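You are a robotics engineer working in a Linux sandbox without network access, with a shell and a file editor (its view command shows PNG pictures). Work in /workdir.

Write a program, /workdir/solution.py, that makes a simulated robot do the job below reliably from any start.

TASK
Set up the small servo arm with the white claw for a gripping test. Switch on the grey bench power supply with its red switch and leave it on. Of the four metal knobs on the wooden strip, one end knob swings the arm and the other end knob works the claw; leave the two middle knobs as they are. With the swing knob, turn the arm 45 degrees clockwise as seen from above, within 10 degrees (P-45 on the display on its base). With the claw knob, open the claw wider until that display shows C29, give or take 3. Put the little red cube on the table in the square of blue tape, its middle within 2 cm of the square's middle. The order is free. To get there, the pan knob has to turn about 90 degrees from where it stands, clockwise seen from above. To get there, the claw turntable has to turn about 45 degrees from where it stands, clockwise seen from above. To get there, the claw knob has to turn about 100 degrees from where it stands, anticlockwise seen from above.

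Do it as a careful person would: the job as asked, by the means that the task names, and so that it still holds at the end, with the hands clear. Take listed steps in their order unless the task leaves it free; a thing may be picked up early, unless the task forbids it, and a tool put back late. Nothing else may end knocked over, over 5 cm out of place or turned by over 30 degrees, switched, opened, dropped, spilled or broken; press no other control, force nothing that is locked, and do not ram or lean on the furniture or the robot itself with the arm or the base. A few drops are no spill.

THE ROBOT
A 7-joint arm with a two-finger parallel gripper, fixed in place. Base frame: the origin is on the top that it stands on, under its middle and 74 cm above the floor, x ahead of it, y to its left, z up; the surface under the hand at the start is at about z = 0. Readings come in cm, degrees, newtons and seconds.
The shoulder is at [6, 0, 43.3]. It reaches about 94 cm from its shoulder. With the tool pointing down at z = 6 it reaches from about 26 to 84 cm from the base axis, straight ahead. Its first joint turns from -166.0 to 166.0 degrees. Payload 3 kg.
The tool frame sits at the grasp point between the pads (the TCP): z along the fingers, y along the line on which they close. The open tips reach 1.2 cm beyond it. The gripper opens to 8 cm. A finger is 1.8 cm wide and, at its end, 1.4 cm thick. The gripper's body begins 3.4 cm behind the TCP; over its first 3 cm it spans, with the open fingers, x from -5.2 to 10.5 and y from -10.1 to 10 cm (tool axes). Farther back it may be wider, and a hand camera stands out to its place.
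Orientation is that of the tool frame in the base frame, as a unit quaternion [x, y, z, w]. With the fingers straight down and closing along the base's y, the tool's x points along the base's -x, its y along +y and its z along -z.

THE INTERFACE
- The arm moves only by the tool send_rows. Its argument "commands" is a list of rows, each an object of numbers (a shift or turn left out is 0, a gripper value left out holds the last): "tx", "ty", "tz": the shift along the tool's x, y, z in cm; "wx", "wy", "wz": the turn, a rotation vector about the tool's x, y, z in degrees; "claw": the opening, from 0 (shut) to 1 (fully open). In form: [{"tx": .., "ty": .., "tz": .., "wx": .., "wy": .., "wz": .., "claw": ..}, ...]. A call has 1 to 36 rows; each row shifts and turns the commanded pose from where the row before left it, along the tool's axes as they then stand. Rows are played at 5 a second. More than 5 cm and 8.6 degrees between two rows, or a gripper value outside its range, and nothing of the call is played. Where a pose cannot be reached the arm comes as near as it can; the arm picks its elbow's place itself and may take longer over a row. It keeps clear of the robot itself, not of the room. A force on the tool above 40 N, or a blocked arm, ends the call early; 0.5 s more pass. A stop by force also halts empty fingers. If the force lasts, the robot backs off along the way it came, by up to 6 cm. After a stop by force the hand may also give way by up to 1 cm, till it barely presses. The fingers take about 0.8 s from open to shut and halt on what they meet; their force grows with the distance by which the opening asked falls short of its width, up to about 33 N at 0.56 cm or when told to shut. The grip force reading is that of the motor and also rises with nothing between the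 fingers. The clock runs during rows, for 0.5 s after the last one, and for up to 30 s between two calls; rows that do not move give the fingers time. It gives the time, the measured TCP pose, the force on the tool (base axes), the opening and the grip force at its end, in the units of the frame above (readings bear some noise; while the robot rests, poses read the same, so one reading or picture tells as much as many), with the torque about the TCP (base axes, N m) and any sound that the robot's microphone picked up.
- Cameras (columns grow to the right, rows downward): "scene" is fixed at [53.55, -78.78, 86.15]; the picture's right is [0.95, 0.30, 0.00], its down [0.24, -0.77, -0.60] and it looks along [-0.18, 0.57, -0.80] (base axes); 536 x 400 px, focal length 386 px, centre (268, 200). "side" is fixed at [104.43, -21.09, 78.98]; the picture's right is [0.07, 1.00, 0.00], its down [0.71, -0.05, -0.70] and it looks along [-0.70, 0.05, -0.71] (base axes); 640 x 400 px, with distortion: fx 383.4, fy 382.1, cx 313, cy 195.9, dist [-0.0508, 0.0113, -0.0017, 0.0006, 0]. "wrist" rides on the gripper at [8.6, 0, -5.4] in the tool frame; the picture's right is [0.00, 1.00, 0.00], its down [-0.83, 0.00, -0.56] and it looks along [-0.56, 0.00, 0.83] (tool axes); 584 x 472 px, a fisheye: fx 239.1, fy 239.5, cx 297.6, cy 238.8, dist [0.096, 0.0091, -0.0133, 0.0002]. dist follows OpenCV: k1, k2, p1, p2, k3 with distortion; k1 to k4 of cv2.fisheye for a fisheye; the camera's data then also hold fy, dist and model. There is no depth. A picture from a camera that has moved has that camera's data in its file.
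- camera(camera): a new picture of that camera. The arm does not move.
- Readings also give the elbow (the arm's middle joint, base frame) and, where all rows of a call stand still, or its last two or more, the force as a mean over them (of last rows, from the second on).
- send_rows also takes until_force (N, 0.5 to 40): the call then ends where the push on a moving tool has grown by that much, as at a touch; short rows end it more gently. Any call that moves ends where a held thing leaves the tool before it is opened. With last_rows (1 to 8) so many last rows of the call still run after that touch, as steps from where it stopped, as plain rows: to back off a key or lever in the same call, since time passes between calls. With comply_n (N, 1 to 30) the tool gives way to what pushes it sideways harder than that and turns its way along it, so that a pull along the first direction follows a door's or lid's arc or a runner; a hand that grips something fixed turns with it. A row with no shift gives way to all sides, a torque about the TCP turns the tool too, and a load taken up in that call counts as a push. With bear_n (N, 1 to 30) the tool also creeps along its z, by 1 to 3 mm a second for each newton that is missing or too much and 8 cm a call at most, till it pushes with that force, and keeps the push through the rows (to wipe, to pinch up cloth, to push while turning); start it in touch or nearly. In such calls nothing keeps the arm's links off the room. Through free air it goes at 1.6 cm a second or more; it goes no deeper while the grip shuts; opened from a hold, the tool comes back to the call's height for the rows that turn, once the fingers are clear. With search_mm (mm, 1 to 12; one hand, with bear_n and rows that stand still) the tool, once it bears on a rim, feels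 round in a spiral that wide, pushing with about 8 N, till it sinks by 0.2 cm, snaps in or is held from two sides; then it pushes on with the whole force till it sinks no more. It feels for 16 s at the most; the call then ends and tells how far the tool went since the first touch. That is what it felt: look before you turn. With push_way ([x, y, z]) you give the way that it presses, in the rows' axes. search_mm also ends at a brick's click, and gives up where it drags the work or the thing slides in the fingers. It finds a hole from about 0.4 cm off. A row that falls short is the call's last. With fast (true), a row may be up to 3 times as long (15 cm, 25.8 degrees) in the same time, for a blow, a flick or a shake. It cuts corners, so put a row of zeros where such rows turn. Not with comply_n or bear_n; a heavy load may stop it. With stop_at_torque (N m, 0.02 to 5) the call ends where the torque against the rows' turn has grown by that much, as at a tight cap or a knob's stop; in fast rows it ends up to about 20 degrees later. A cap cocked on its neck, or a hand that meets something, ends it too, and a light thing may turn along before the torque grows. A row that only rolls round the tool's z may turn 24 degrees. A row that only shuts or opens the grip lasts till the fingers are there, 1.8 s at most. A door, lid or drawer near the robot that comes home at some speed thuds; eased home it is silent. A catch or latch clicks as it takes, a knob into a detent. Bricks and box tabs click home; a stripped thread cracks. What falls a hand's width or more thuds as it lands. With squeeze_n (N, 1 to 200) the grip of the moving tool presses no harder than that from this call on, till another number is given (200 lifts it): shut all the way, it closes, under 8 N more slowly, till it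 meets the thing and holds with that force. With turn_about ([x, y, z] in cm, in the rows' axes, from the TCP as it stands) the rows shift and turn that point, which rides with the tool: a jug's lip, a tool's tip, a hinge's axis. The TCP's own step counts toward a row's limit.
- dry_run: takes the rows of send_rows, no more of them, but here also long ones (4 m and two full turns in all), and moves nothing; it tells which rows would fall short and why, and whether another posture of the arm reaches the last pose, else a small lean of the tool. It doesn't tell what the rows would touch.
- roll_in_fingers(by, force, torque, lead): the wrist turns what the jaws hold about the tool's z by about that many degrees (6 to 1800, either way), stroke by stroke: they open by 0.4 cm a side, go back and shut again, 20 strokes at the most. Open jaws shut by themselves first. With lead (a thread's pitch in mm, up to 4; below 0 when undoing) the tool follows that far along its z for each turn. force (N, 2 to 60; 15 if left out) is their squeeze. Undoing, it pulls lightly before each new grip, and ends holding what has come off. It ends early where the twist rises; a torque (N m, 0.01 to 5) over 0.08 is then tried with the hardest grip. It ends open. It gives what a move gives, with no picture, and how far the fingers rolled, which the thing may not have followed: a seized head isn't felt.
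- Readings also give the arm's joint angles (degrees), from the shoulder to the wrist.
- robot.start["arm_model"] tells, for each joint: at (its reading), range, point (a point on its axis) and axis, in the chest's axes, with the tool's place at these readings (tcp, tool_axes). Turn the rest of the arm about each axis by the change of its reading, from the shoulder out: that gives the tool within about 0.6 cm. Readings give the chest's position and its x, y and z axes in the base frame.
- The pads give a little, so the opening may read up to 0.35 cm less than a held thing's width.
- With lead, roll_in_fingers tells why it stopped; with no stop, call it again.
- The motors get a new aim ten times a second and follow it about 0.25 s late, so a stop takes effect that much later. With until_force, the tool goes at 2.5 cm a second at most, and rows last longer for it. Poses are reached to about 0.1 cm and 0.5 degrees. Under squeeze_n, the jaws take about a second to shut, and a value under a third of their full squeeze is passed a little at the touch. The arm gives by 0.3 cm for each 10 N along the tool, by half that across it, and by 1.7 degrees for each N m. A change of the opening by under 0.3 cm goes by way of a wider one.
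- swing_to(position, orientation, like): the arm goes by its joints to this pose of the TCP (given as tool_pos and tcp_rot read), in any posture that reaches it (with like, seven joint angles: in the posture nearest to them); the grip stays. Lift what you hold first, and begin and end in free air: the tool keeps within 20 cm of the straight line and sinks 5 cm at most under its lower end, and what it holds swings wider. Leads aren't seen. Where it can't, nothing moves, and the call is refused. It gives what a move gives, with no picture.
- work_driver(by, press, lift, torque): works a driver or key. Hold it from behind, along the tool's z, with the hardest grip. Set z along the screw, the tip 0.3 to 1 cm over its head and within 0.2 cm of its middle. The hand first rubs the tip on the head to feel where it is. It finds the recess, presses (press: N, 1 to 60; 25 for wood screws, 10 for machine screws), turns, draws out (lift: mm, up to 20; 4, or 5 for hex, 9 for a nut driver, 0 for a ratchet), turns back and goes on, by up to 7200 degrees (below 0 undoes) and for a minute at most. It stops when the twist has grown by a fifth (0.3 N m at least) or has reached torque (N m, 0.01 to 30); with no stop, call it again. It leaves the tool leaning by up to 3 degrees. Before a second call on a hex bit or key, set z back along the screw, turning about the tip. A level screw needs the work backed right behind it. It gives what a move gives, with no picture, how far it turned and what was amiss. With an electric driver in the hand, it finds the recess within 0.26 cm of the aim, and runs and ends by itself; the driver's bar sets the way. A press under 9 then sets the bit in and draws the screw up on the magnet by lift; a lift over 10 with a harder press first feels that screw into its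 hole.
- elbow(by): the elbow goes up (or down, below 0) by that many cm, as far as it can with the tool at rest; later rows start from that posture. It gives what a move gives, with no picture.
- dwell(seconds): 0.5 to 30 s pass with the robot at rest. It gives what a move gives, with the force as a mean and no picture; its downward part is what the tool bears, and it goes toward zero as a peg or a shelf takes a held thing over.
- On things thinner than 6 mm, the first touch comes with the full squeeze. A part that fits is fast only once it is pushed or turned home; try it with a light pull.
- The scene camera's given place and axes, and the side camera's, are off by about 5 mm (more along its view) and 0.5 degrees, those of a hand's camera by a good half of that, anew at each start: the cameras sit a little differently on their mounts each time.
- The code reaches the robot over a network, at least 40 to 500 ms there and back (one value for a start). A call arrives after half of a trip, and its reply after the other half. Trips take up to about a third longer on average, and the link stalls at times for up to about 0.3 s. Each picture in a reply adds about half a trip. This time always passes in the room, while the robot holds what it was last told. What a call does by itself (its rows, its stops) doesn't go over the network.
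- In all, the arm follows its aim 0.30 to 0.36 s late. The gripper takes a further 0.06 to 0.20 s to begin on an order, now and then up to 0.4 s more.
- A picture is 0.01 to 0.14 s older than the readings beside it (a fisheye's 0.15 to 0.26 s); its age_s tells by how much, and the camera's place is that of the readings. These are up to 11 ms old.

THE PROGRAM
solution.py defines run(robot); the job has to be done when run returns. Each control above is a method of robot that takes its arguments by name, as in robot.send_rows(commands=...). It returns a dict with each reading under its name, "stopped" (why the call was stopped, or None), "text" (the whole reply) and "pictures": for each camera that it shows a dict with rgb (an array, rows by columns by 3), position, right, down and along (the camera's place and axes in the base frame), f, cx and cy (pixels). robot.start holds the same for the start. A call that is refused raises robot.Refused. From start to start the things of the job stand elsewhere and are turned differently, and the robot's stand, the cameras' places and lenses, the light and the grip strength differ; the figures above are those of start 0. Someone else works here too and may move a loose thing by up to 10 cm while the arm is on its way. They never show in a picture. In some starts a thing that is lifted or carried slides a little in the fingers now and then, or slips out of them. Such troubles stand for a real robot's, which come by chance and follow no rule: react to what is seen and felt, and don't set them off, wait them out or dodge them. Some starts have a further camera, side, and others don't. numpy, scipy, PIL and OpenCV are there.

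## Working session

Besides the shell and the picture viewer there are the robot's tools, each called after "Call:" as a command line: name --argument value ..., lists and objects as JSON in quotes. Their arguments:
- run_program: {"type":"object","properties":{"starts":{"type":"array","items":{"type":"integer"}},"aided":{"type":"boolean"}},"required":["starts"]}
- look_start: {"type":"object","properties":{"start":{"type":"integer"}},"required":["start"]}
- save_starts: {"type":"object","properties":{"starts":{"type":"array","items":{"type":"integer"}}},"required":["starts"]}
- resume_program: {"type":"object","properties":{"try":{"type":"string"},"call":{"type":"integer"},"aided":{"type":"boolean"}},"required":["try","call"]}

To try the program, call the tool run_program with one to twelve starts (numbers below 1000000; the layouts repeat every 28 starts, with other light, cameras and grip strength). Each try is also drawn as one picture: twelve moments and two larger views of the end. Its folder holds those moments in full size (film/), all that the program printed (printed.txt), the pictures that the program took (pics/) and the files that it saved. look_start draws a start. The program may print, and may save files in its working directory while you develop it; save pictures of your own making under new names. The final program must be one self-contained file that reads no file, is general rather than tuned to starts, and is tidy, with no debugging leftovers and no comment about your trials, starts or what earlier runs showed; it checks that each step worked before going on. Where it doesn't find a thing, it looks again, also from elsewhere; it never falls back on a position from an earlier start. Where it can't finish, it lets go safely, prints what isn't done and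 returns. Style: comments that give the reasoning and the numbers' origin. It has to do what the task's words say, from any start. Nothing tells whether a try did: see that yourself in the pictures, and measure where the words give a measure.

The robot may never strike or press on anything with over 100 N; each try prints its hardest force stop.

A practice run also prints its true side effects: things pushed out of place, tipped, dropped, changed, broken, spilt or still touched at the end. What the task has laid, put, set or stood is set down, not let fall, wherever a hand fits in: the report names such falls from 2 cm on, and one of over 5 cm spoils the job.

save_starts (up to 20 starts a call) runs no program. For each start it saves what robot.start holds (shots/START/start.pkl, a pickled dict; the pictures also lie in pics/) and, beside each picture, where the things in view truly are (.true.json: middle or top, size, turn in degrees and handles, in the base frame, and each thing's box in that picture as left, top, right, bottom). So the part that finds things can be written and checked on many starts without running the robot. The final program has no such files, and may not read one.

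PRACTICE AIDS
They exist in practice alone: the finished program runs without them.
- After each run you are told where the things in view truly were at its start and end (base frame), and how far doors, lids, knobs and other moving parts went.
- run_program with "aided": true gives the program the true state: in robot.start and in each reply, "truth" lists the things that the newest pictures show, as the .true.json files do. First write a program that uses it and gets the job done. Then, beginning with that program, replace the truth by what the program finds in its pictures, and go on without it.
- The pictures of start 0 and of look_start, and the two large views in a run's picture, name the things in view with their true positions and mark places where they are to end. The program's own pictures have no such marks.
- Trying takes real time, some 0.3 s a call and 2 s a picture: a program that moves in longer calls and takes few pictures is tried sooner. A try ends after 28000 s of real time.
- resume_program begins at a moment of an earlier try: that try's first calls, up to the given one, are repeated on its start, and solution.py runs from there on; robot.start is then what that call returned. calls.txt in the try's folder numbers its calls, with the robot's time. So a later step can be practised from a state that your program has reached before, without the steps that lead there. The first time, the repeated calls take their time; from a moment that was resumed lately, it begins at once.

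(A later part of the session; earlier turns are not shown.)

```bash
cd /workdir && sed -n 1,470p solution.py
```

```text
"""Set up the servo arm with the white claw for a gripping test.

The supply is switched on first, because the rig only follows its knobs, and only shows its
angles, under power. The end knobs are then turned until the rig's display shows the wanted
values, and the cube is put into the taped square once the claw no longer hangs over it.

Every thing is found by laying a small model of its shape and colours over the pictures: roughly
from afar, then exactly from close by with the hand camera. Units are cm, degrees and newtons.
A "pose" is (x, y, heading) on the table. Sizes were measured on the things themselves.
"""
import itertools
import re
from collections import namedtuple

import cv2
import numpy as np
from scipy.ndimage import map_coordinates, maximum_filter
from scipy.spatial.transform import Rotation

# The task's figures. It allows 10 degrees, 3 counts and 2 cm; half of that at most is accepted.
WANTED = {"P": -45, "C": 29}
CLOSE_ENOUGH = {"P": 3, "C": 1}
CUBE_CLOSE_ENOUGH = 1.0
# Degrees of knob, anticlockwise from above, per count: 90 for P 0 to -45, 100 for C 17.5 to 29.
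KNOB_PER_COUNT = {"P": 2.0, "C": 8.7}


class Unfinished(Exception):
    """A step that could not be done."""


class NoWay(Unfinished):
    """None of the stances asked for can be reached."""

    def __init__(self):
        super().__init__("the hand has no free way there")


# ---------------------------------------------------------------------------------- geometry

def placed(poses, points):
    """Points given in a thing's own frame, in the base frame, for one pose or many."""
    poses = np.asarray(poses, float)
    points = np.asarray(points, float)
    if points.ndim > 1:
        poses = poses[..., None, :]
    cos, sin = np.cos(np.radians(poses[..., 2])), np.sin(np.radians(poses[..., 2]))
    x, y, z = np.moveaxis(points, -1, 0)
    return np.stack([poses[..., 0] + cos * x - sin * y,
                     poses[..., 1] + sin * x + cos * y, z + 0 * cos], -1)


def own_frame(pose, points):
    """Base frame points in the frame of a thing at this pose."""
    return placed((0, 0, -pose[2]), np.asarray(points, float) - (pose[0], pose[1], 0))


def grid(*axes):
    """All combinations of the given values, one to a row."""
    return np.stack(np.meshgrid(*axes, indexing="ij"), -1).reshape(-1, len(axes)).astype(float)


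def outline(left, right, front, back, z, count=7):
    """Points along the four sides of a level rectangle."""
    xs, ys = (np.linspace(a, b, count + 2)[1:-1] for a, b in ((left, right), (front, back)))
    return np.vstack([grid(xs, [front, back], [z]), grid([left, right], ys, [z])])


def circle(x, y, z, radius, count=12):
    turn = np.linspace(0, 2 * np.pi, count, endpoint=False)
    return np.c_[x + radius * np.cos(turn), y + radius * np.sin(turn), np.full(count, z)]


def stepped(keys, steps):
    """The keys, with as many values between them as keep each change within `steps`."""
    legs = [np.linspace(a, b, int(np.ceil(np.abs((b - a) / steps).max())) + 1)[1:]
            for a, b in itertools.pairwise(keys)]
    return np.vstack([keys[0], *legs])


def wrapped(angle, period=360):
    return (angle + period / 2) % period - period / 2


def apart(a, b):
    """Distance on the table between two points or poses."""
    return float(np.hypot(a[0] - b[0], a[1] - b[1]))


def alike(a, b, distance, angle, period=360):
    """Whether two poses differ by less than this distance and this angle."""
    return apart(a, b) < distance and abs(wrapped(a[2] - b[2], period)) < angle


def bearing(start, end):
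    return float(np.degrees(np.arctan2(end[1] - start[1], end[0] - start[0])))


def hand_turned(facing, lean=0.0):
    """Fingers down, the camera's side toward the heading `facing`; lean raises that side."""
    angles = np.stack(np.broadcast_arrays(facing, lean), -1) + (-180, 180)
    return Rotation.from_euler("ZY", angles, degrees=True)


Box = namedtuple("Box", "pose low high")


def gap(boxes, points):
    """Distance from each point to the nearest of the boxes, below zero inside one."""
    gaps = [np.full(np.shape(points)[:-1], 100.0)]
    for box in boxes:
        inside = own_frame(box.pose, points)
        over = np.maximum(np.subtract(box.low, inside), inside - box.high)
        gaps.append(np.linalg.norm(np.maximum(over, 0), axis=-1) + np.minimum(over.max(-1), 0))
    return np.min(gaps, axis=0)


def in_sight(eye, boxes, points):
    """Whether the line from the eye to each point is free of the boxes (under 14 cm high)."""
    way = eye - points
    steps = np.arange(0.5, 14, 0.7)[:, None, None] / way[:, 2:]
    return gap(boxes, points + steps * way).min(0) > 0


def climb(score, start, steps, rounds=5):
    """The best value of three parameters, by ever finer grids; score rates many at once."""
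    best, offsets = np.array(start, float), grid(*[range(-2, 3)] * 3)
    for fineness in 0.5 ** np.arange(rounds):
        # A grid is moved on while its best point lies on its border.
        for _ in range(4):
            scores = score(best + offsets * steps * fineness)
            # The tiny pull to the middle keeps a flat top from making the answer wander.
            index = np.argmax(scores - 1e-7 * np.abs(offsets).sum(1))
            best = best + offsets[index] * steps * fineness
            if np.abs(offsets[index]).max() < 2:
                break
    return best, float(scores[index])


# ---------------------------------------------------------------------------------- pictures

# The hand camera's place and axes (right, down, along) in the tool frame, from the robot's data.
CAMERA_PLACE = np.array([8.62, 0.0, -5.48])
CAMERA_AXES = np.array([[0, 1, 0], [-0.827, 0, -0.5625], [-0.5625, 0, 0.827]]).T


def ramp(values, zero, one):
    return np.clip((values - zero) / (one - zero), 0, 1)


def colour_maps(rgb):
    """How much each pixel looks like each material, from 0 to 1.

    Colours are log ratios to the bare table, which is the commonest bright neutral colour in any
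    picture; that takes out exposure and colour cast. On this scale (red over green, green over
    blue) the red plastic is (1.0, 0.1), the wood (0.13, 0.24), the wall (0.05, 0.1), the tape
    (-0.33, -0.25) and the displays' light (-0.5, -0.05). Shadows are no darker than -0.6.
    """
    pixels = rgb.reshape(-1, 3)[::7].astype(float)
    peak = pixels.max(1)
    bright = pixels[(peak >= np.percentile(peak, 45)) & (peak < 253)]
    if len(bright) < 100:
        bright = pixels
    spread = np.ptp(bright, axis=1) / (bright.max(1) + 1)
    table = np.median(bright[spread <= np.percentile(spread, 60)], axis=0)
    smooth = cv2.GaussianBlur(rgb.astype(np.float32), (0, 0), 0.7)
    red, light, blue = np.moveaxis(np.log((smooth + 10) / (table + 10)), -1, 0)
    warm, yellow = red - light, light - blue
    return {
        "light": light,
        "green": rgb[..., 1] / table[1],
        "dark": ramp(light, -0.6, -1.3),
        "red": ramp(warm - yellow, 0.2, 0.55),
        "wood": ramp(yellow, 0.08, 0.2) * ramp(warm, 0.45, 0.3) * ramp(light, -0.95, -0.65),
        "tape": ramp(blue - red, 0.06, 0.4) * ramp(light, -1.3, -1.0),
        "glow": ramp(-warm, 0.05, 0.3) * ramp(yellow, -0.25, -0.15) * ramp(light, -1.4, -0.6),
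        "clutter": ramp(light, -0.55, -0.8),
    }


class View:
    """One picture with its camera. mount_error is the hand camera's, in the tool frame."""

    def __init__(self, picture, mount_error=None):
        self.picture = picture
        self.eye = np.array(picture["position"], float)
        self.axes = np.array([picture[name] for name in ("right", "down", "along")], float).T
        self.maps = colour_maps(picture["rgb"])
        self.on_hand = mount_error is not None
        self.tool_axes = self.axes @ CAMERA_AXES.T
        if self.on_hand:
            self.eye += self.tool_axes @ mount_error

    def project(self, points):
        """Column and row of each point, and whether the picture covers it."""
        camera = self.picture
        x, y, z = np.moveaxis((points - self.eye) @ self.axes, -1, 0)
        k = np.r_[camera.get("dist", []), np.zeros(5)]
        off_axis = np.arctan2(np.hypot(x, y), z)
        if camera.get("model") == "fisheye":
            bent = off_axis * np.polyval([k[3], k[2], k[1], k[0], 1], off_axis ** 2)
            scale = bent / np.maximum(np.hypot(x, y), 1e-9)
            u, v = x * scale, y * scale
        else:
            x, y = x / np.maximum(z, 1), y / np.maximum(z, 1)
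            r2 = np.minimum(x * x + y * y, 4)
            scale = np.polyval([k[4], k[1], k[0], 1], r2)
            u = x * scale + 2 * k[2] * x * y + k[3] * (r2 + 2 * x * x)
            v = y * scale + 2 * k[3] * x * y + k[2] * (r2 + 2 * y * y)
        column = camera["cx"] + camera["f"] * u
        row = camera["cy"] + camera.get("fy", camera["f"]) * v
        rows, columns = camera["rgb"].shape[:2]
        # The fisheye's image circle ends 62 degrees off its axis.
        covered = ((off_axis < np.radians(60)) & (column > 0) & (column < columns - 1)
                   & (row > 0) & (row < rows - 1))
        if self.on_hand:
            # The gripper's body hides all that lies over 68 degrees from the fingers' way.
            ray = (points - self.eye) @ self.tool_axes
            covered &= -ray[..., 0] < 2.5 * ray[..., 2]
        return column, row, covered

    def sample(self, name, points):
        """A colour map's values at these points (0 where not covered), and which are covered."""
        column, row, covered = self.project(points)
        values = np.zeros(covered.shape)
        values[covered] = map_coordinates(self.maps[name], [row[covered], column[covered]], order=1)
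        return values, covered


def find_mount_error(picture, opening):
    """How far the hand camera really sits from its given place, and how well that fits (to 1).

    It is off by up to 6 mm, as much as a knob is thick. The dark pads are in every picture at
    known places, so the camera is shifted until their four outer edges fall into place.
    """
    view = View(picture, np.zeros(3))
    inside, outside = [], []
    back = opening / 2 + 0.86
    for side, u in itertools.product((1, -1), np.linspace(0.15, 0.85, 6)):
        for point, outward in (((0.89, back + 0.02 - 0.5 * u, 0.78), (0, 0, 0.1)),
                               ((0.89, back - 0.02 + 0.04 * u, 1.38 * u - 0.6), (0, 0.07, 0)),
                               ((0.89 - 1.86 * u, back - 0.02, -0.6), (0, 0.07, 0)),
                               ((-0.97, back - 0.02 - 0.5 * u, -0.6), (-0.14, 0, 0))):
            inside.append(np.subtract(point, outward) * (1, side, 1))
            outside.append(np.add(point, outward) * (1, side, 1))

    def contrast(errors):
        dark, light = (view.sample("light", view.eye + (np.array(points) - CAMERA_PLACE
                                                        - errors[:, None]) @ view.tool_axes.T)[0]
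                       for points in (inside, outside))
        return np.tanh((light - dark) / 0.6).mean(1)

    errors = grid(*[np.arange(-1, 1.01, 0.1)] * 3)
    return climb(contrast, errors[np.argmax(contrast(errors))], 0.04, rounds=3)


# ---------------------------------------------------------------------------------- the things

class Thing:
    """A thing's look, as groups of points in its own frame: (colour map, weight, points).

    The weights are such that a good match scores about 1 and bare table 0. The search starts from
    blobs of the `mark` colour, about `size` wide at `height`, which may be any of the `anchors`.
    A match is worth a close look from `enough` on, and is believed there from `sure` on.
    """

    def __init__(self, name, mark, size, height, groups, enough, sure, period=360, anchors=(0,)):
        self.name, self.mark, self.size, self.height = name, mark, size, height
        self.groups = [(colour, weight, np.vstack(points)) for colour, weight, *points in groups]
        self.enough, self.sure, self.period, self.anchors = enough, sure, period, anchors

    def score(self, view, poses):
        total, in_view = 0.0, True
        for colour, weight, points in self.groups:
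            values, covered = view.sample(colour, placed(poses, points))
            total = total + weight * values.sum(-1) / np.maximum(covered.sum(-1), 1)
            # Only the lesser features may be out of the picture.
            in_view = in_view & ((covered.mean(-1) > 0.35) | (abs(weight) <= 0.2))
        return np.where(in_view, total, -1)

    def fit(self, view, pose):
        """The best pose near the given one, and its score."""
        turn = 4 if self.period == 360 else 10
        return climb(lambda poses: self.score(view, poses), pose, (0.3, 0.3, turn))

    def search(self, view, middle, radius):
        """All matches within `radius` of `middle` as (score, pose), the best first."""
        step = 0.4
        across = np.arange(-radius - 5, radius + 5, step)
        ground = grid(middle[0] + across, middle[1] + across, [self.height])
        marks = view.sample(self.mark, ground)[0].reshape(len(across), -1).astype(np.float32)
        blur = self.size / step / 2.5
        blobs = cv2.GaussianBlur(marks, (0, 0), blur) - cv2.GaussianBlur(marks, (0, 0), 2.5 * blur)
        peaks = np.flatnonzero((blobs == maximum_filter(blobs, 5)) & (blobs > 0.03))
        starts = []
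        for x, y, _ in ground[peaks[np.argsort(-blobs.flat[peaks])][:60]]:
            heading, anchor = grid(np.arange(0, self.period, 6), self.anchors).T
            poses = np.c_[x - anchor * np.cos(np.radians(heading)),
                          y - anchor * np.sin(np.radians(heading)), heading]
            scores = self.score(view, poses)
            starts.append((scores.max(), poses[np.argmax(scores)]))
        matches = []
        for _, pose in sorted(starts, key=lambda start: -start[0])[:6]:
            # Long things look much the same from their other end, so both ways round are fitted.
            ways = [pose, pose + (0, 0, 180)] if self.period == 360 else [pose]
            pose, score = max((self.fit(view, way) for way in ways), key=lambda fit: fit[1])
            if score >= self.enough and apart(pose, middle) < radius:
                matches.append((score, pose))
        return sorted(matches, key=lambda match: -match[0])


# The supply: origin in the rocker's middle, y toward its ON end and the back of the bench. The
# panel is 7.8 high, with the black display in front and the voltage dial to the right.
PANEL = 7.8
SUPPLY_DISPLAY = grid(np.linspace(0.2, 8.2, 41), np.linspace(-7.4, -6.2, 7), [PANEL])
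SUPPLY = Thing("power supply", "red", 1.8, 8.3, [
    ("red", 0.3, grid([-0.5, 0, 0.5], [-0.5, 0, 0.5], [8.4])),
    ("red", -0.6, circle(0, 0, PANEL, 2.6)),
    ("dark", 0.5, outline(-0.75, 9.1, -8.45, -5.2, PANEL)),
    ("dark", 0.2, circle(6.7, -0.7, PANEL, 1.4)),
    ("dark", -0.5, outline(-1.15, 9.5, -8.85, -4.8, PANEL)),
    ("dark", -0.5, grid([-2, 2, 3], [-3.8, -2, 0, 2], [PANEL]), grid([10.3], [-7, -5], [PANEL])),
], enough=0.55, sure=0.6)

# The rig's lit display: origin in its middle, x along the text. The arm's axis is behind it.
DISPLAY_TOP = 1.8
RIG_AXIS = np.array([0, 4.3, 0])
DISPLAY = Thing("rig's display", "glow", 3.0, DISPLAY_TOP, [
    ("glow", 1.0, grid(np.linspace(-2.9, 2.9, 25), [-0.2, 0, 0.2], [DISPLAY_TOP])),
    ("dark", 0.5, outline(-3.45, 3.45, -0.68, 0.68, DISPLAY_TOP)),
    ("dark", 0.15, grid([-1.5, 0, 1.5], [3.5, 4.5], [3])),
    ("glow", -1.5, outline(-3.45, 3.45, -0.68, 0.68, DISPLAY_TOP)),
    ("dark", -0.5, grid(np.linspace(-4, 4, 5), [-3, -4.5], [0]), grid([-5, 5], [-1], [0.3])),
], enough=0.6, sure=0.95, anchors=np.arange(-2.8, 2.9, 0.4))

# The strip: origin between the middle knobs, y toward the solder tags and their wires. It is
# 1.84 wide and 0.7 high, on two cross sticks; the knobs' bodies are 1.7 wide and 1.8 high.
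KNOBS_ALONG = np.array([-4.8, -1.6, 1.6, 4.8])
BETWEEN_KNOBS = (np.array([-3.2, 0, 3.2])[:, None] + [-0.4, 0, 0.4]).ravel()
STRIP = Thing("knob strip", "wood", 1.6, 0.7, [
    ("wood", 0.75, grid(BETWEEN_KNOBS, [-0.75, 0, 0.75], [0.7])),
    ("wood", 0.25, [(-6.3, 0, 0.7), (-6.05, -1.4, 0.55), (6.1, -1.4, 0.55), (5.85, -2.1, 0.55),
                    (7.1, 1.6, 0.55), (7.3, 2.3, 0.55)]),
    ("wood", -0.6, *[circle(x, 0, z, 0.72, 8) for x in KNOBS_ALONG for z in (1.1, 1.7)]),
    ("wood", -0.4, grid(np.linspace(-4.8, 4.8, 13), [-1.15], [0.6]),
     grid(BETWEEN_KNOBS, [1.15], [0.7]), [(-6.9, 0, 0.7), (7.4, -0.5, 0.55)]),
    ("wood", -0.6, grid(np.linspace(-4, 4, 5), [-2, -3], [0]), grid([-8, 8.5], [-1.5, 0], [0])),
    ("dark", 0.1, grid(KNOBS_ALONG, [1.05], [1.5])),
], enough=0.3, sure=0.7, anchors=(-3.2, 0, 3.2))

# The tape runs from 1.4 to 1.95 off the square's middle.
SQUARE = Thing("taped square", "tape", 3.8, 0.0, [
    ("tape", 1.0, outline(-1.58, 1.58, -1.58, 1.58, 0), outline(-1.78, 1.78, -1.78, 1.78, 0)),
    ("tape", -0.7, outline(-1.15, 1.15, -1.15, 1.15, 0)),
    ("tape", -0.7, outline(-2.25, 2.25, -2.25, 2.25, 0)),
], enough=0.25, sure=0.7, period=90)

# The cube is 1.6 wide. Points just inside its edges are red from wherever it is seen; the ring
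# round it tells it from the red lead and the pliers' handles.
CUBE_EDGES = grid(*[[-0.72, -0.36, 0, 0.36, 0.72]] * 3)
CUBE_EDGES = CUBE_EDGES[(np.abs(CUBE_EDGES) > 0.7).sum(1) >= 2] + (0, 0, 0.8)
CUBE = Thing("red cube", "red", 1.8, 0.8, [
    ("red", 1.0, CUBE_EDGES),
    ("red", -3.0, circle(0, 0, 0.8, 2.9, 36)),
], enough=0.25, sure=0.4, period=90)


# ---------------------------------------------------------------------------------- the display

# The display's bold sans-serif type in hundredths of its size: each sign's width and its strokes,
# as x, y pairs along their middle lines. The line is always scaled to the same length.
TYPE = {
    "0": (55.6, [28, 64, 17, 60, 12, 48, 11, 34, 12, 21, 17, 9, 28, 5, 39, 9, 44, 21, 45, 34,
                 44, 48, 39, 60, 28, 64]),
    "1": (55.6, [12, 53, 30, 63, 30, 5], [12, 5, 48, 5]),
    "2": (55.6, [11, 53, 17, 62, 28, 64, 39, 61, 44, 51, 39, 40, 17, 21, 10, 6, 47, 6]),
    "3": (55.6, [10, 54, 17, 62, 28, 64, 38, 61, 43, 51, 37, 40, 24, 36, 38, 32, 45, 21, 40, 9,
                 28, 5, 16, 8, 9, 16]),
    "4": (55.6, [39, 6, 39, 63, 35, 63, 7, 20, 50, 19]),
    "5": (55.6, [44, 63, 14, 63, 12, 35, 30, 41, 41, 36, 46, 24, 41, 10, 28, 5, 16, 8, 10, 15]),
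    "6": (55.6, [43, 56, 38, 62, 29, 64, 18, 60, 12, 48, 11, 32, 14, 14, 21, 7, 29, 5, 40, 9,
                 45, 22, 41, 35, 30, 40, 19, 37, 12, 28]),
    "7": (55.6, [9, 63, 46, 63, 44, 56, 31, 36, 24, 18, 22, 6]),
    "8": (55.6, [28, 36, 15, 41, 12, 51, 17, 62, 28, 64, 39, 62, 44, 51, 41, 41, 28, 36, 14, 31,
                 10, 20, 15, 8, 28, 5, 41, 8, 46, 20, 42, 31, 28, 36]),
    "9": (55.6, [12, 13, 17, 7, 26, 5, 38, 9, 44, 21, 45, 37, 42, 55, 35, 62, 27, 64, 16, 60,
                 10, 47, 15, 34, 26, 29, 37, 32, 44, 41]),
    "-": (33.3, [9, 26, 24, 26]),
    "P": (66.7, [14, 6, 14, 63, 42, 63, 53, 58, 56, 47, 52, 35, 42, 30, 14, 30]),
    "T": (61.1, [7, 63, 54, 63], [30, 63, 30, 6]),
    "R": (72.2, [14, 6, 14, 63, 46, 63, 57, 58, 60, 48, 56, 37, 46, 32, 14, 32], [45, 31, 61, 6]),
    "C": (72.2, [62, 52, 54, 61, 39, 64, 22, 59, 13, 47, 11, 34, 14, 20, 23, 9, 39, 5, 54, 9,
                 63, 19]),
    " ": (27.8,),
}
STROKE, LINE_LENGTH = 12, 6.09
DIGITS = "0123456789"


def standardised(values):
    """With mean 0 and length 1, so that products of two are correlations."""
    values = values - values.mean(-1, keepdims=True)
    return values / (np.linalg.norm(values, axis=-1, keepdims=True) + 1e-9)


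def drawn(sign):
    """Points over a sign's cell, and its brightness there, blurred as the camera blurs it."""
    width, *strokes = TYPE[sign]
    border, canvas = 30, np.zeros((130, 130), np.uint8)
    cv2.polylines(canvas, [np.reshape(stroke, (-1, 2)) + border for stroke in strokes],
                  False, 255, STROKE)
    canvas = cv2.GaussianBlur(canvas.astype(np.float32), (0, 0), 4)
    points = grid(range(3, int(width), 5), range(-8, 80, 5))
    columns, rows = (points + border).astype(int).T
    return points, standardised(canvas[rows, columns])


SIGNS = {sign: drawn(sign) for sign in TYPE if sign != " "}


def match_line(view, poses, pattern):
    """For each sign of a line such as "P-## T# R# C##": its choices, and their fits by pose."""
    edges = np.cumsum([0] + [TYPE[sign.replace("#", "0")][0] for sign in pattern])
    cells = []
    for sign, left in zip(pattern, edges):
        if sign != " ":
            choices = DIGITS if sign == "#" else sign
            # The line is centred in the display, and the signs are 69 high.
            flat = (SIGNS[choices[0]][0] + (left - edges[-1] / 2, -34.5)) * LINE_LENGTH / edges[-1]
            points = np.c_[flat, np.full(len(flat), DISPLAY_TOP)]
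            seen = standardised(view.sample("green", placed(poses, points))[0])
            cells.append((choices, seen @ np.array([SIGNS[choice][1] for choice in choices]).T))
    return cells


def read_display(view, pose):
    """The displayed values by their letters, or None where they can't be told for sure."""
    def fit(poses, pattern):
        return np.mean([fits.max(1) for _, fits in match_line(view, poses, pattern)], axis=0)

    numbers = ("#", "##", "-#", "-##")
    patterns = [f"P{p} T{t} R{r} C{c}" for p, t, r, c in
                itertools.product(numbers, numbers, numbers, numbers[:2])]
    # The display's frame gives the line's place only to 4 mm along it. Even a wrong pattern
    # finds the line's height and slant, so that the second round picks the right one.
    for _ in range(2):
        slid = pose + placed((0, 0, pose[2]), grid(np.arange(-0.45, 0.46, 0.05), [0], [0]))
        scores = np.array([fit(slid, pattern) for pattern in patterns])
        best, shift = np.unravel_index(np.argmax(scores), scores.shape)
        pose, _ = climb(lambda poses: fit(poses, patterns[best]), slid[shift], (0.06, 0.06, 1), 3)
    cells = [(choices, fits[0]) for choices, fits in match_line(view, pose[None], patterns[best])]
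    worst = min(fits.max() for _, fits in cells)
    lead = min(np.diff(np.sort(fits))[-1] for choices, fits in cells if choices == DIGITS)
    text = "".join(choices[np.argmax(fits)] for choices, fits in cells)
    # A sign that is there fits by 0.75 and more, one of a wrong pattern by 0.35 at the most.
    if worst < 0.6 or lead < 0.02:
        return None
    return {letter: int(number) for letter, number in re.findall(r"([PTRC])(-?\d+)", text)}

# ---------------------------------------------------------------------------------- the arm

# The hand in the tool frame: its body, the box on its back and the camera on its bracket.
HAND_PARTS = [((-3.2, -10.2, -10), (3.2, 10.2, -3.4)),
              ((-5.2, -3, -8), (-3, 3, -3.4)),
              ((3, -2, -8), (10.7, 2, -3.4))]
FULLY_OPEN = 8.0
# Nothing between the things of the job stands higher than 13; the hand crosses 3 above that.
THINGS_TOP = 13.0
TRAVEL_HEIGHT = 16.0
BASE_JOINT, ROLL_JOINT = np.eye(7)[[0, 6]]
```

```bash
cd /workdir && sed -n 470,860p solution.py
```

```text
BASE_JOINT, ROLL_JOINT = np.eye(7)[[0, 6]]

# A pose of the hand, and how much it is disliked (in degrees of joint travel).
Stance = namedtuple("Stance", "position facing lean dislike")


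def hand_points(opening, spacing):
    """Points that fill the hand and its fingers, in the tool frame."""
    fingers = [((-0.9, side * opening / 2, -3.4), (0.9, side * (opening / 2 + 1.4), 1.2))
               for side in (1, -1)]
    return np.vstack([grid(*[np.linspace(a, b, int(np.ceil(abs(b - a) / spacing)) + 1)
                             for a, b in zip(low, high)]) for low, high in HAND_PARTS + fingers])


def hand_gap(boxes, opening, positions, rotations, spacing=1.5):
    """The least distance between the hand and the boxes, for each of some poses."""
    points = hand_points(opening, spacing) @ np.swapaxes(rotations.as_matrix(), -1, -2)
    return gap(boxes, points + np.asarray(positions, float)[..., None, :]).min(-1)


def room_for(stance, opening, boxes):
    """The hand's least distance from the boxes on its way straight down into a stance."""
    x, y, z = stance.position
    way = grid([x], [y], np.arange(z, TRAVEL_HEIGHT, 2.0))
    return hand_gap(boxes, opening, way, hand_turned(stance.facing, stance.lean)).min()


class Chain:
    """The arm's kinematics, for many postures (rows of seven joint angles) at once."""

    def __init__(self, start):
        model = {name: np.array(value, float) for name, value in start["arm_model"].items()}
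        chest, axes = np.array(start["chest position"]), np.array(start["chest axes"])
        self.zero, (self.low, self.high) = model["at"], model["range"].T
        self.points, self.tcp = model["point"] @ axes + chest, model["tcp"] @ axes + chest
        self.axes = model["axis"] @ axes / np.linalg.norm(model["axis"], axis=1, keepdims=True)
        self.tool = Rotation.from_matrix((model["tool_axes"] @ axes).T).as_matrix()

    def forward(self, postures):
        """The TCP, the tool's axes as columns, and each joint's point and axis."""
        turn, shift, points, axes = np.tile(np.eye(3), (len(postures), 1, 1)), 0, [], []
        for point, axis, angles in zip(self.points, self.axes, (postures - self.zero).T):
            points.append(turn @ point + shift)
            axes.append(turn @ axis)
            turn = turn @ Rotation.from_rotvec(np.outer(angles, axis), degrees=True).as_matrix()
            shift = points[-1] - turn @ point
        return turn @ self.tcp + shift, turn @ self.tool, np.stack(points, 1), np.stack(axes, 1)

    def solve(self, positions, rotations, postures, steps=10):
        """Damped least squares from the given postures; also tells which of them got there.

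        The robot shares out the rows among its joints in the same way.
        """
        lever = 30.0  # So many cm weigh as much as a radian.
        for _ in range(steps):
            tcp, tool, points, axes = self.forward(postures)
            turn = Rotation.from_matrix(rotations @ np.swapaxes(tool, 1, 2)).as_rotvec()
            error = np.c_[(positions - tcp) / lever, turn]
            effects = np.concatenate([np.cross(axes, tcp[:, None] - points) / lever, axes], 2)
            square = np.swapaxes(effects, 1, 2) @ effects + 1e-3 * np.eye(6)
            step = np.degrees(effects @ np.linalg.solve(square, error[..., None]))[..., 0]
            step /= np.maximum(np.abs(step).max(1, keepdims=True) / 20, 1)
            postures = np.clip(postures + step, self.low + 6, self.high - 6)
        return postures, np.linalg.norm(error, axis=1) < 2e-3

    def margin(self, postures):
        """How far the joint that is nearest to an end of its range is from there."""
        return np.minimum(postures - self.low, self.high - postures).min(1)

    def judge(self, postures, room):
        """How awkward each posture is, its clearance from the room, and its lowest part's height.

        The links are rows of balls. The forearm's axis passes beside the elbow, and a housing
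        for the wrist lies along one side of it. Every link likes to have 9 cm of air, and every
        joint 25 degrees of range, because the elbow drifts when the robot follows rows.
        """
        tcp, tool, points, axes = self.forward(postures)
        shoulder, upper, elbow, wrist = np.swapaxes(points, 0, 1)[1:5]
        hinge, forearm, sideways = np.swapaxes(axes, 0, 1)[3:6]
        bend, fingers = wrist - 28.4 * forearm, tool[..., 2]
        links = [(shoulder, upper, 7), (elbow - 5 * hinge, elbow + 5 * hinge, 6),
                 (elbow, bend, 6.5), (bend, wrist, 6),
                 (wrist - 18 * forearm + 6 * sideways, wrist + 8 * sideways, 5),
                 (tcp - 10 * fingers, tcp - 25.5 * fingers, 5)]
        parts = [(np.linspace(a, b, 6, axis=1), radius) for a, b, radius in links]
        parts.append((tcp[:, None] + hand_points(FULLY_OPEN, 21) @ np.swapaxes(tool, 1, 2), 0))
        gaps = np.array([gap(room, middles).min(1) - radius for middles, radius in parts])
        lowest = np.min([middles[..., 2].min(1) - radius for middles, radius in parts], axis=0)
        awkward = (15 * np.maximum(9 - gaps, 0).sum(0)
                   + 3 * np.maximum(25 - self.margin(postures), 0))
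        return awkward, gaps.min(0), lowest


class Arm:
    """Moves the hand: by its joints from place to place, and in straight lines near things."""

    def __init__(self, robot):
        self.robot, self.chain = robot, Chain(robot.start)
        self.room = []
        self.random = np.random.default_rng(0)
        self.note(robot.start)

    def note(self, reply):
        self.position = np.array(reply["tool_pos"], float)
        self.rotation = Rotation.from_quat(reply["tcp_rot"])
        self.posture = np.array(reply["joint angles"], float)
        self.opening = reply["width"]
        self.stopped = reply["stopped"]

    def rest(self):
        """Wait out the arm's lag and the hand camera's, 0.36 s and 0.26 s at the most."""
        self.note(self.robot.dwell(seconds=0.6))

    def set_fingers(self, opening, force=20):
        rows = [{"claw": opening / FULLY_OPEN}, {}, {}]
        self.note(self.robot.send_rows(commands=rows, squeeze_n=force))

    def feel(self, position, rotation=None, force=8, step=2.0, **options):
        """Go straight toward a pose, `step` cm a row; returns whether the move ended early."""
        rotation = self.rotation if rotation is None else rotation
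        shift = np.asarray(position, float) - self.position
        turn = (self.rotation.inv() * rotation).as_rotvec(degrees=True)
        count = int(max(np.linalg.norm(shift) / step, np.linalg.norm(turn) / 6)) + 1
        shares = np.arange(count)[:, None] / count
        on_the_way = self.rotation * Rotation.from_rotvec(shares * turn, degrees=True)
        rows = [dict(zip(("tx", "ty", "tz", "wx", "wy", "wz"), np.r_[along, turn / count].tolist()))
                for along in on_the_way.inv().apply(shift / count)]
        for first in range(0, count, 36):
            self.note(self.robot.send_rows(commands=rows[first:first + 36], until_force=force,
                                           **options))
            if self.stopped:
                return True
        return False

    def move(self, position, rotation=None, **options):
        """Go straight to a pose through what should be free air."""
        if self.feel(position, rotation, **options):
            raise Unfinished(f"the hand was stopped on its way ({self.stopped})")

    def settle(self, position, rotation):
        """Friction leaves the hand up to 3 mm off its aim; small further moves take that out."""
        for _ in range(4):
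            if np.linalg.norm(position - self.position) < 0.07:
                return
            self.move(position, rotation)

    def roll(self, degrees):
        """Turn about the fingers' axis, at 50 degrees a second; a knob's end stop ends it."""
        count = int(abs(degrees) / 10) + 1
        rows = [{"wz": float(degrees) / count}] * count + [{}]
        self.note(self.robot.send_rows(commands=rows, stop_at_torque=0.3))

    def rise(self):
        if self.position[2] < TRAVEL_HEIGHT - 0.5:
            self.move([*self.position[:2], TRAVEL_HEIGHT], force=20)

    def scattered(self, posture, spread, count):
        """Postures round the given one, from itself to `spread` degrees off in each joint."""
        offsets = self.random.normal(0, 1, (count, 7)) * np.linspace(0, spread, count)[:, None]
        return np.clip(posture + offsets, self.chain.low, self.chain.high)

    def ranked(self, stances, roll=0.0):
        """The stances that can be reached, the best first, each with the posture to come down from.

        A good posture is near the present one and away from the room and the joints' ends, also
        after the hand has rolled by `roll`. What it lacks is added to the stance's dislike.
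        """
        if not stances:
            return []
        chain, count = self.chain, 48
        seeds = self.scattered(self.posture, 60, count)
        # The last joint can't go round, so it is started from all over its range.
        seeds[:, 6] = np.resize(np.linspace(chain.low[6] + 40, chain.high[6] - 40, 4), count)
        which = np.repeat(np.arange(len(stances)), count)
        positions, facings, leans, dislikes = (np.array(field)[which] for field in zip(*stances))
        rotations = hand_turned(facings, leans).as_matrix()
        lower, reached = chain.solve(positions, rotations, np.tile(seeds, (len(stances), 1)), 40)
        margin = np.minimum(chain.margin(lower), chain.margin(lower + roll * ROLL_JOINT))
        # The wrist is nearest to the shelf before the hand comes down.
        positions[:, 2] = np.maximum(positions[:, 2], TRAVEL_HEIGHT)
        postures, risen = chain.solve(positions, rotations, lower)
        awkward, clearance, _ = chain.judge(postures, self.room)
        # The third joint swings the elbow aside; far aside, it is hard to get back from.
        costs = (dislikes + awkward + 3 * np.maximum(25 - margin, 0) + 0.01 * postures[:, 2] ** 2
                 + 0.2 * np.abs(postures - self.posture) @ (1 - 0.5 * ROLL_JOINT))
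        best = {}
        for index in np.argsort(costs):
            if reached[index] and risen[index] and margin[index] > 5 and clearance[index] > 2:
                best.setdefault(which[index], index)
        return [(stances[number]._replace(dislike=costs[index]), postures[index])
                for number, index in best.items()]

    def nearby(self, posture, position, rotation):
        """A good posture for a pose that is a short swing from the given posture, or None.

        Rows would share out a turn of the hand among all joints and so bring the elbow round.
        """
        _, (tool,), _, _ = self.chain.forward(posture[None])
        roll = (Rotation.from_matrix(tool).inv() * rotation).as_rotvec(degrees=True)[2]
        near = posture + roll * ROLL_JOINT
        postures, reached = self.chain.solve(position, rotation.as_matrix(),
                                             self.scattered(near, 12, 40), 20)
        awkward, clearance, _ = self.chain.judge(postures, self.room)
        change = np.abs(postures - near)
        fine = reached & (clearance > 1.5) & (change.max(1) < 40)
        return postures[fine][np.argmin((awkward + change.sum(1))[fine])] if fine.any() else None

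    def along(self, posture, way):
        """Postures for a row of (x, y, z, facing, lean), from the given one on, or None."""
        postures = [posture]
        for pose in way:
            postures.append(self.nearby(postures[-1], pose[:3], hand_turned(*pose[3:])))
            if postures[-1] is None:
                return None
        return postures[1:]

    def route(self, goal):
        """Postures that lead to `goal` clear of the room and above the things, or None.

        The direct way is bent at two postures, at random and ever less, and the best is kept each
        time. From a tight place, a way has to do no more than come hardly any nearer.
        """
        def rate(keys):
            way = np.concatenate(np.linspace(keys[:, :-1], keys[:, 1:], 10).transpose(2, 0, 1, 3))
            awkward, clearance, lowest = (values.reshape(len(way), -1) for values in
                                          self.chain.judge(way.reshape(-1, 7), self.room))
            fault = (np.maximum(min(clearance[0, 0] - 0.5, 2) - clearance.min(0), 0)
                     + np.maximum(min(lowest[0, 0] - 0.5, THINGS_TOP) - lowest.min(0), 0))
            lengths = np.linalg.norm(np.diff(way, axis=0) * (1 - 0.7 * ROLL_JOINT), axis=-1)
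            return (lengths * (1 + awkward[1:] / 150)).sum(0) + 100 * fault, fault, clearance.min(0)

        best = np.linspace(self.posture, goal, 4)
        _, (fault,), (clearance,) = rate(best[None])
        if fault == 0 and clearance > 5:
            best = best[[0, -1]]
        else:
            for spread in np.geomspace(20, 2, 10):
                keys = np.tile(best, (80, 1, 1))
                bends = self.random.normal(0, spread, (79, 2, 7))
                bent = keys[1:, 1:3] + bends * (self.random.random((79, 1, 7)) < 0.5)
                keys[1:, 1:3] = np.clip(bent, self.chain.low + 5, self.chain.high - 5)
                costs, faults, _ = rate(keys)
                best, fault = keys[np.argmin(costs)], faults[np.argmin(costs)]
        if fault > 0.2:
            return None
        # Short legs keep the robot's own way from one posture to the next close to this one.
        return stepped(best, 45 + 360 * ROLL_JOINT)[1:]

    def swing(self, posture):
        """Go to a posture by the joints; returns False if the robot knows no way there."""
        (tcp,), (tool,), _, _ = self.chain.forward(posture[None])
        orientation = Rotation.from_matrix(tool).as_quat()
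        try:
            self.note(self.robot.swing_to(position=tcp.tolist(), orientation=orientation.tolist(),
                                          like=posture.tolist()))
        except self.robot.Refused:
            return False
        if self.stopped:
            raise Unfinished(f"the arm was stopped on its way ({self.stopped})")
        return True

    def hop(self, position, rotation):
        """A short swing to a pose close by."""
        posture = self.nearby(self.posture, position, rotation)
        if posture is None or not self.swing(posture):
            raise NoWay()

    def turn_away(self):
        """Leave a tight place by turning about the base and drawing in: no link nears the shelf."""
        if self.chain.judge(self.posture[None], self.room)[1][0] < 3.5:
            drawn_in, _ = self.chain.solve(self.position * (0.93, 0.93, 1),
                                           self.rotation.as_matrix(), self.posture[None])
            postures = drawn_in + np.outer([-20, 20], BASE_JOINT)
            self.swing(postures[np.argmax(self.chain.judge(postures, self.room)[1])])

    def enter(self, stance, posture):
        """Swing to the posture and come down into its stance; returns False if there is no way."""
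        self.rise()
        self.turn_away()
        route = self.route(posture)
        if route is None or not all(self.swing(step) for step in route):
            return False
        if stance.position[2] < TRAVEL_HEIGHT:
            self.move(stance.position, hand_turned(stance.facing, stance.lean))
        return True

    def go(self, stances, roll=0.0):
        """Take the best of the stances and return it. Routes are random, so each has two tries."""
        for stance, posture in self.ranked(stances, roll)[:3] * 2:
            if self.enter(stance, posture):
                return stance
        raise NoWay()

# ---------------------------------------------------------------------------------- the job

# The knobs' shafts are 0.6 thick, 4.0 high and 3.2 apart. Opened to 1.6, the fingers have 0.5
# to spare toward the shaft and toward its neighbour. The strip is loose: a light grip will do.
KNOB_TOP, KNOB_OPENING, KNOB_GRIP, LONGEST_STROKE = 4.0, 1.6, 10, 105
# The cube has 0.9 to spare on either side, and is carried just over things that lie about.
CUBE_OPENING, CUBE_GRIP, CARRY_LIFT = 3.4, 15, 3.5
# Where the rig's arm can wait if it is in the way at the wanted angle: on the other side.
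PANS_ASIDE = (50, -65, 65)
# Leaning the hand gives more reach and more room; the camera limits a lean toward it to 10.
GRIP_LEANS = (0, -10, 15, 30)

# A plan for the cube: the rig's angle, the grip, the posture above it, the way and the landing.
Carry = namedtuple("Carry", "pan grip above postures landing")


def room_around(supply):
    """The wall behind the supply and the shelf above it, a little larger than they are."""
    return [Box(supply, (-200, 17.5, 0), (200, 50, 200)),
            Box(supply, (-29.5, -1.2, 44), (200, 50, 48))]


def supply_boxes(supply):
    """The supply's case, and what stands out of its panel: the dial, the plugs and their leads."""
    return [Box(supply, (-3.5, -9.6, 0), (11.7, 10.5, 8.6)),
            Box(supply, (4.5, -3, 0), (9, 1.5, 10.3)), Box(supply, (-3.5, 4.5, 0), (11.7, 13, 14))]


def rig_boxes(display, pan):
    """The rig's plate and pan servo, and on its turntable the boom, the wrist and the claw."""
    base = (*placed(display, RIG_AXIS)[:2], display[2])
    boom = np.add(base, (0, 0, pan))
    return [Box(base, (-6.2, -5.7, 0), (6.2, 5.7, 1.5)),
            Box(base, (-6, -1.7, 0), (1.7, 2.8, 5)),
            Box(boom, (-1.7, -3.8, 4.5), (8.2, 3, 11)),
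            Box(boom, (8, -2.3, 4.3), (12, 2.3, 10)),
            Box(boom, (12, -4, 7.2), (17.8, 4, 10))]


def reading_stances(display):
    """Stances that bring the hand camera 13 cm from the display, where a sign is 10 pixels wide.

    The hand stays in front and to the left, out of the sweep of the rig's arm.
    """
    stances = []
    for number, (x, y, facing) in enumerate(((-4.3, -5, 55), (-3, -6, 70), (-5.5, -4.5, 40))):
        facing += display[2]
        position = placed(display, (x, y, 13.2)) - hand_turned(facing, 30).apply(CAMERA_PLACE)
        stances.append(Stance(position, facing, 30, 20 * number))
    return stances


def grip_height(lean):
    """The TCP's height that leaves the fingertips' lowest edge 0.2 above the table."""
    return 0.2 + 1.2 * np.cos(np.radians(lean)) + 0.9 * abs(np.sin(np.radians(lean)))


def with_room(stances, boxes):
    """Those stances for the cube that leave the hand some room; tight ones are disliked."""
    rooms = [room_for(stance, CUBE_OPENING, boxes) for stance in stances]
    return [stance._replace(dislike=stance.dislike + 25 * max(3 - room, 0) ** 2)
            for stance, room in zip(stances, rooms) if room > 0.6]


def cube_grips(cube, boxes, view):
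    """Ways to grip the cube by two faces, best upright, square to it and over bare table."""
    stances = []
    under_fingers = grid([-0.9, 0, 0.9], np.outer([1, -1], [1.7, 2.4, 3.1, 3.6]).ravel(), [0])
    for side, skew, lean in itertools.product(range(0, 360, 90), (0, -12, 12, -24, 24), GRIP_LEANS):
        facing = cube[2] + side + skew
        clutter, _ = view.sample("clutter", placed((*cube[:2], facing), under_fingers))
        stances.append(Stance(np.r_[cube[:2], grip_height(lean)], facing, lean,
                              skew ** 2 / 3 + 2 * abs(lean) + 200 * clutter.mean()))
    return with_room(stances, boxes)


def cube_landings(square, boxes, held_lean):
    """Ways to set the cube down, best with the lean that it was gripped with: it is level then."""
    stances = [Stance(np.r_[square[:2], grip_height(lean)], facing, lean, 5 * abs(lean - held_lean))
               for facing in square[2] + np.arange(0, 360, 15)
               for lean in {held_lean, held_lean / 2, 0}]
    return with_room(stances, boxes)


def carry_way(grip, landing, turn, boxes):
    """The shortest way for the held cube that keeps the hand off the boxes, or None.

    The way is a row of (x, y, z, facing, lean). The cube stays low, where a slip does no harm,
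    and goes by one other place if need be, turning by `turn` before, there or after.
    """
    start = np.r_[grip.position + (0, 0, CARRY_LIFT), grip.facing, grip.lean]
    end = np.r_[landing.position + (0, 0, CARRY_LIFT), grip.facing + turn, landing.lean]
    middle = (start + end) / 2
    spots = middle[:2] + grid(*[np.arange(-20, 21, 5)] * 2)
    spots = [spot for spot in spots if 30 < np.linalg.norm(spot) < 80]
    for spot in sorted(spots, key=lambda spot: apart(start, spot) + apart(spot, end)):
        for shares in ((0.5, 0.5), (0, 1), (1, 1), (0, 0)):
            keys = [start, *[np.r_[spot, middle[2], start[3:] + share * (end - start)[3:]]
```

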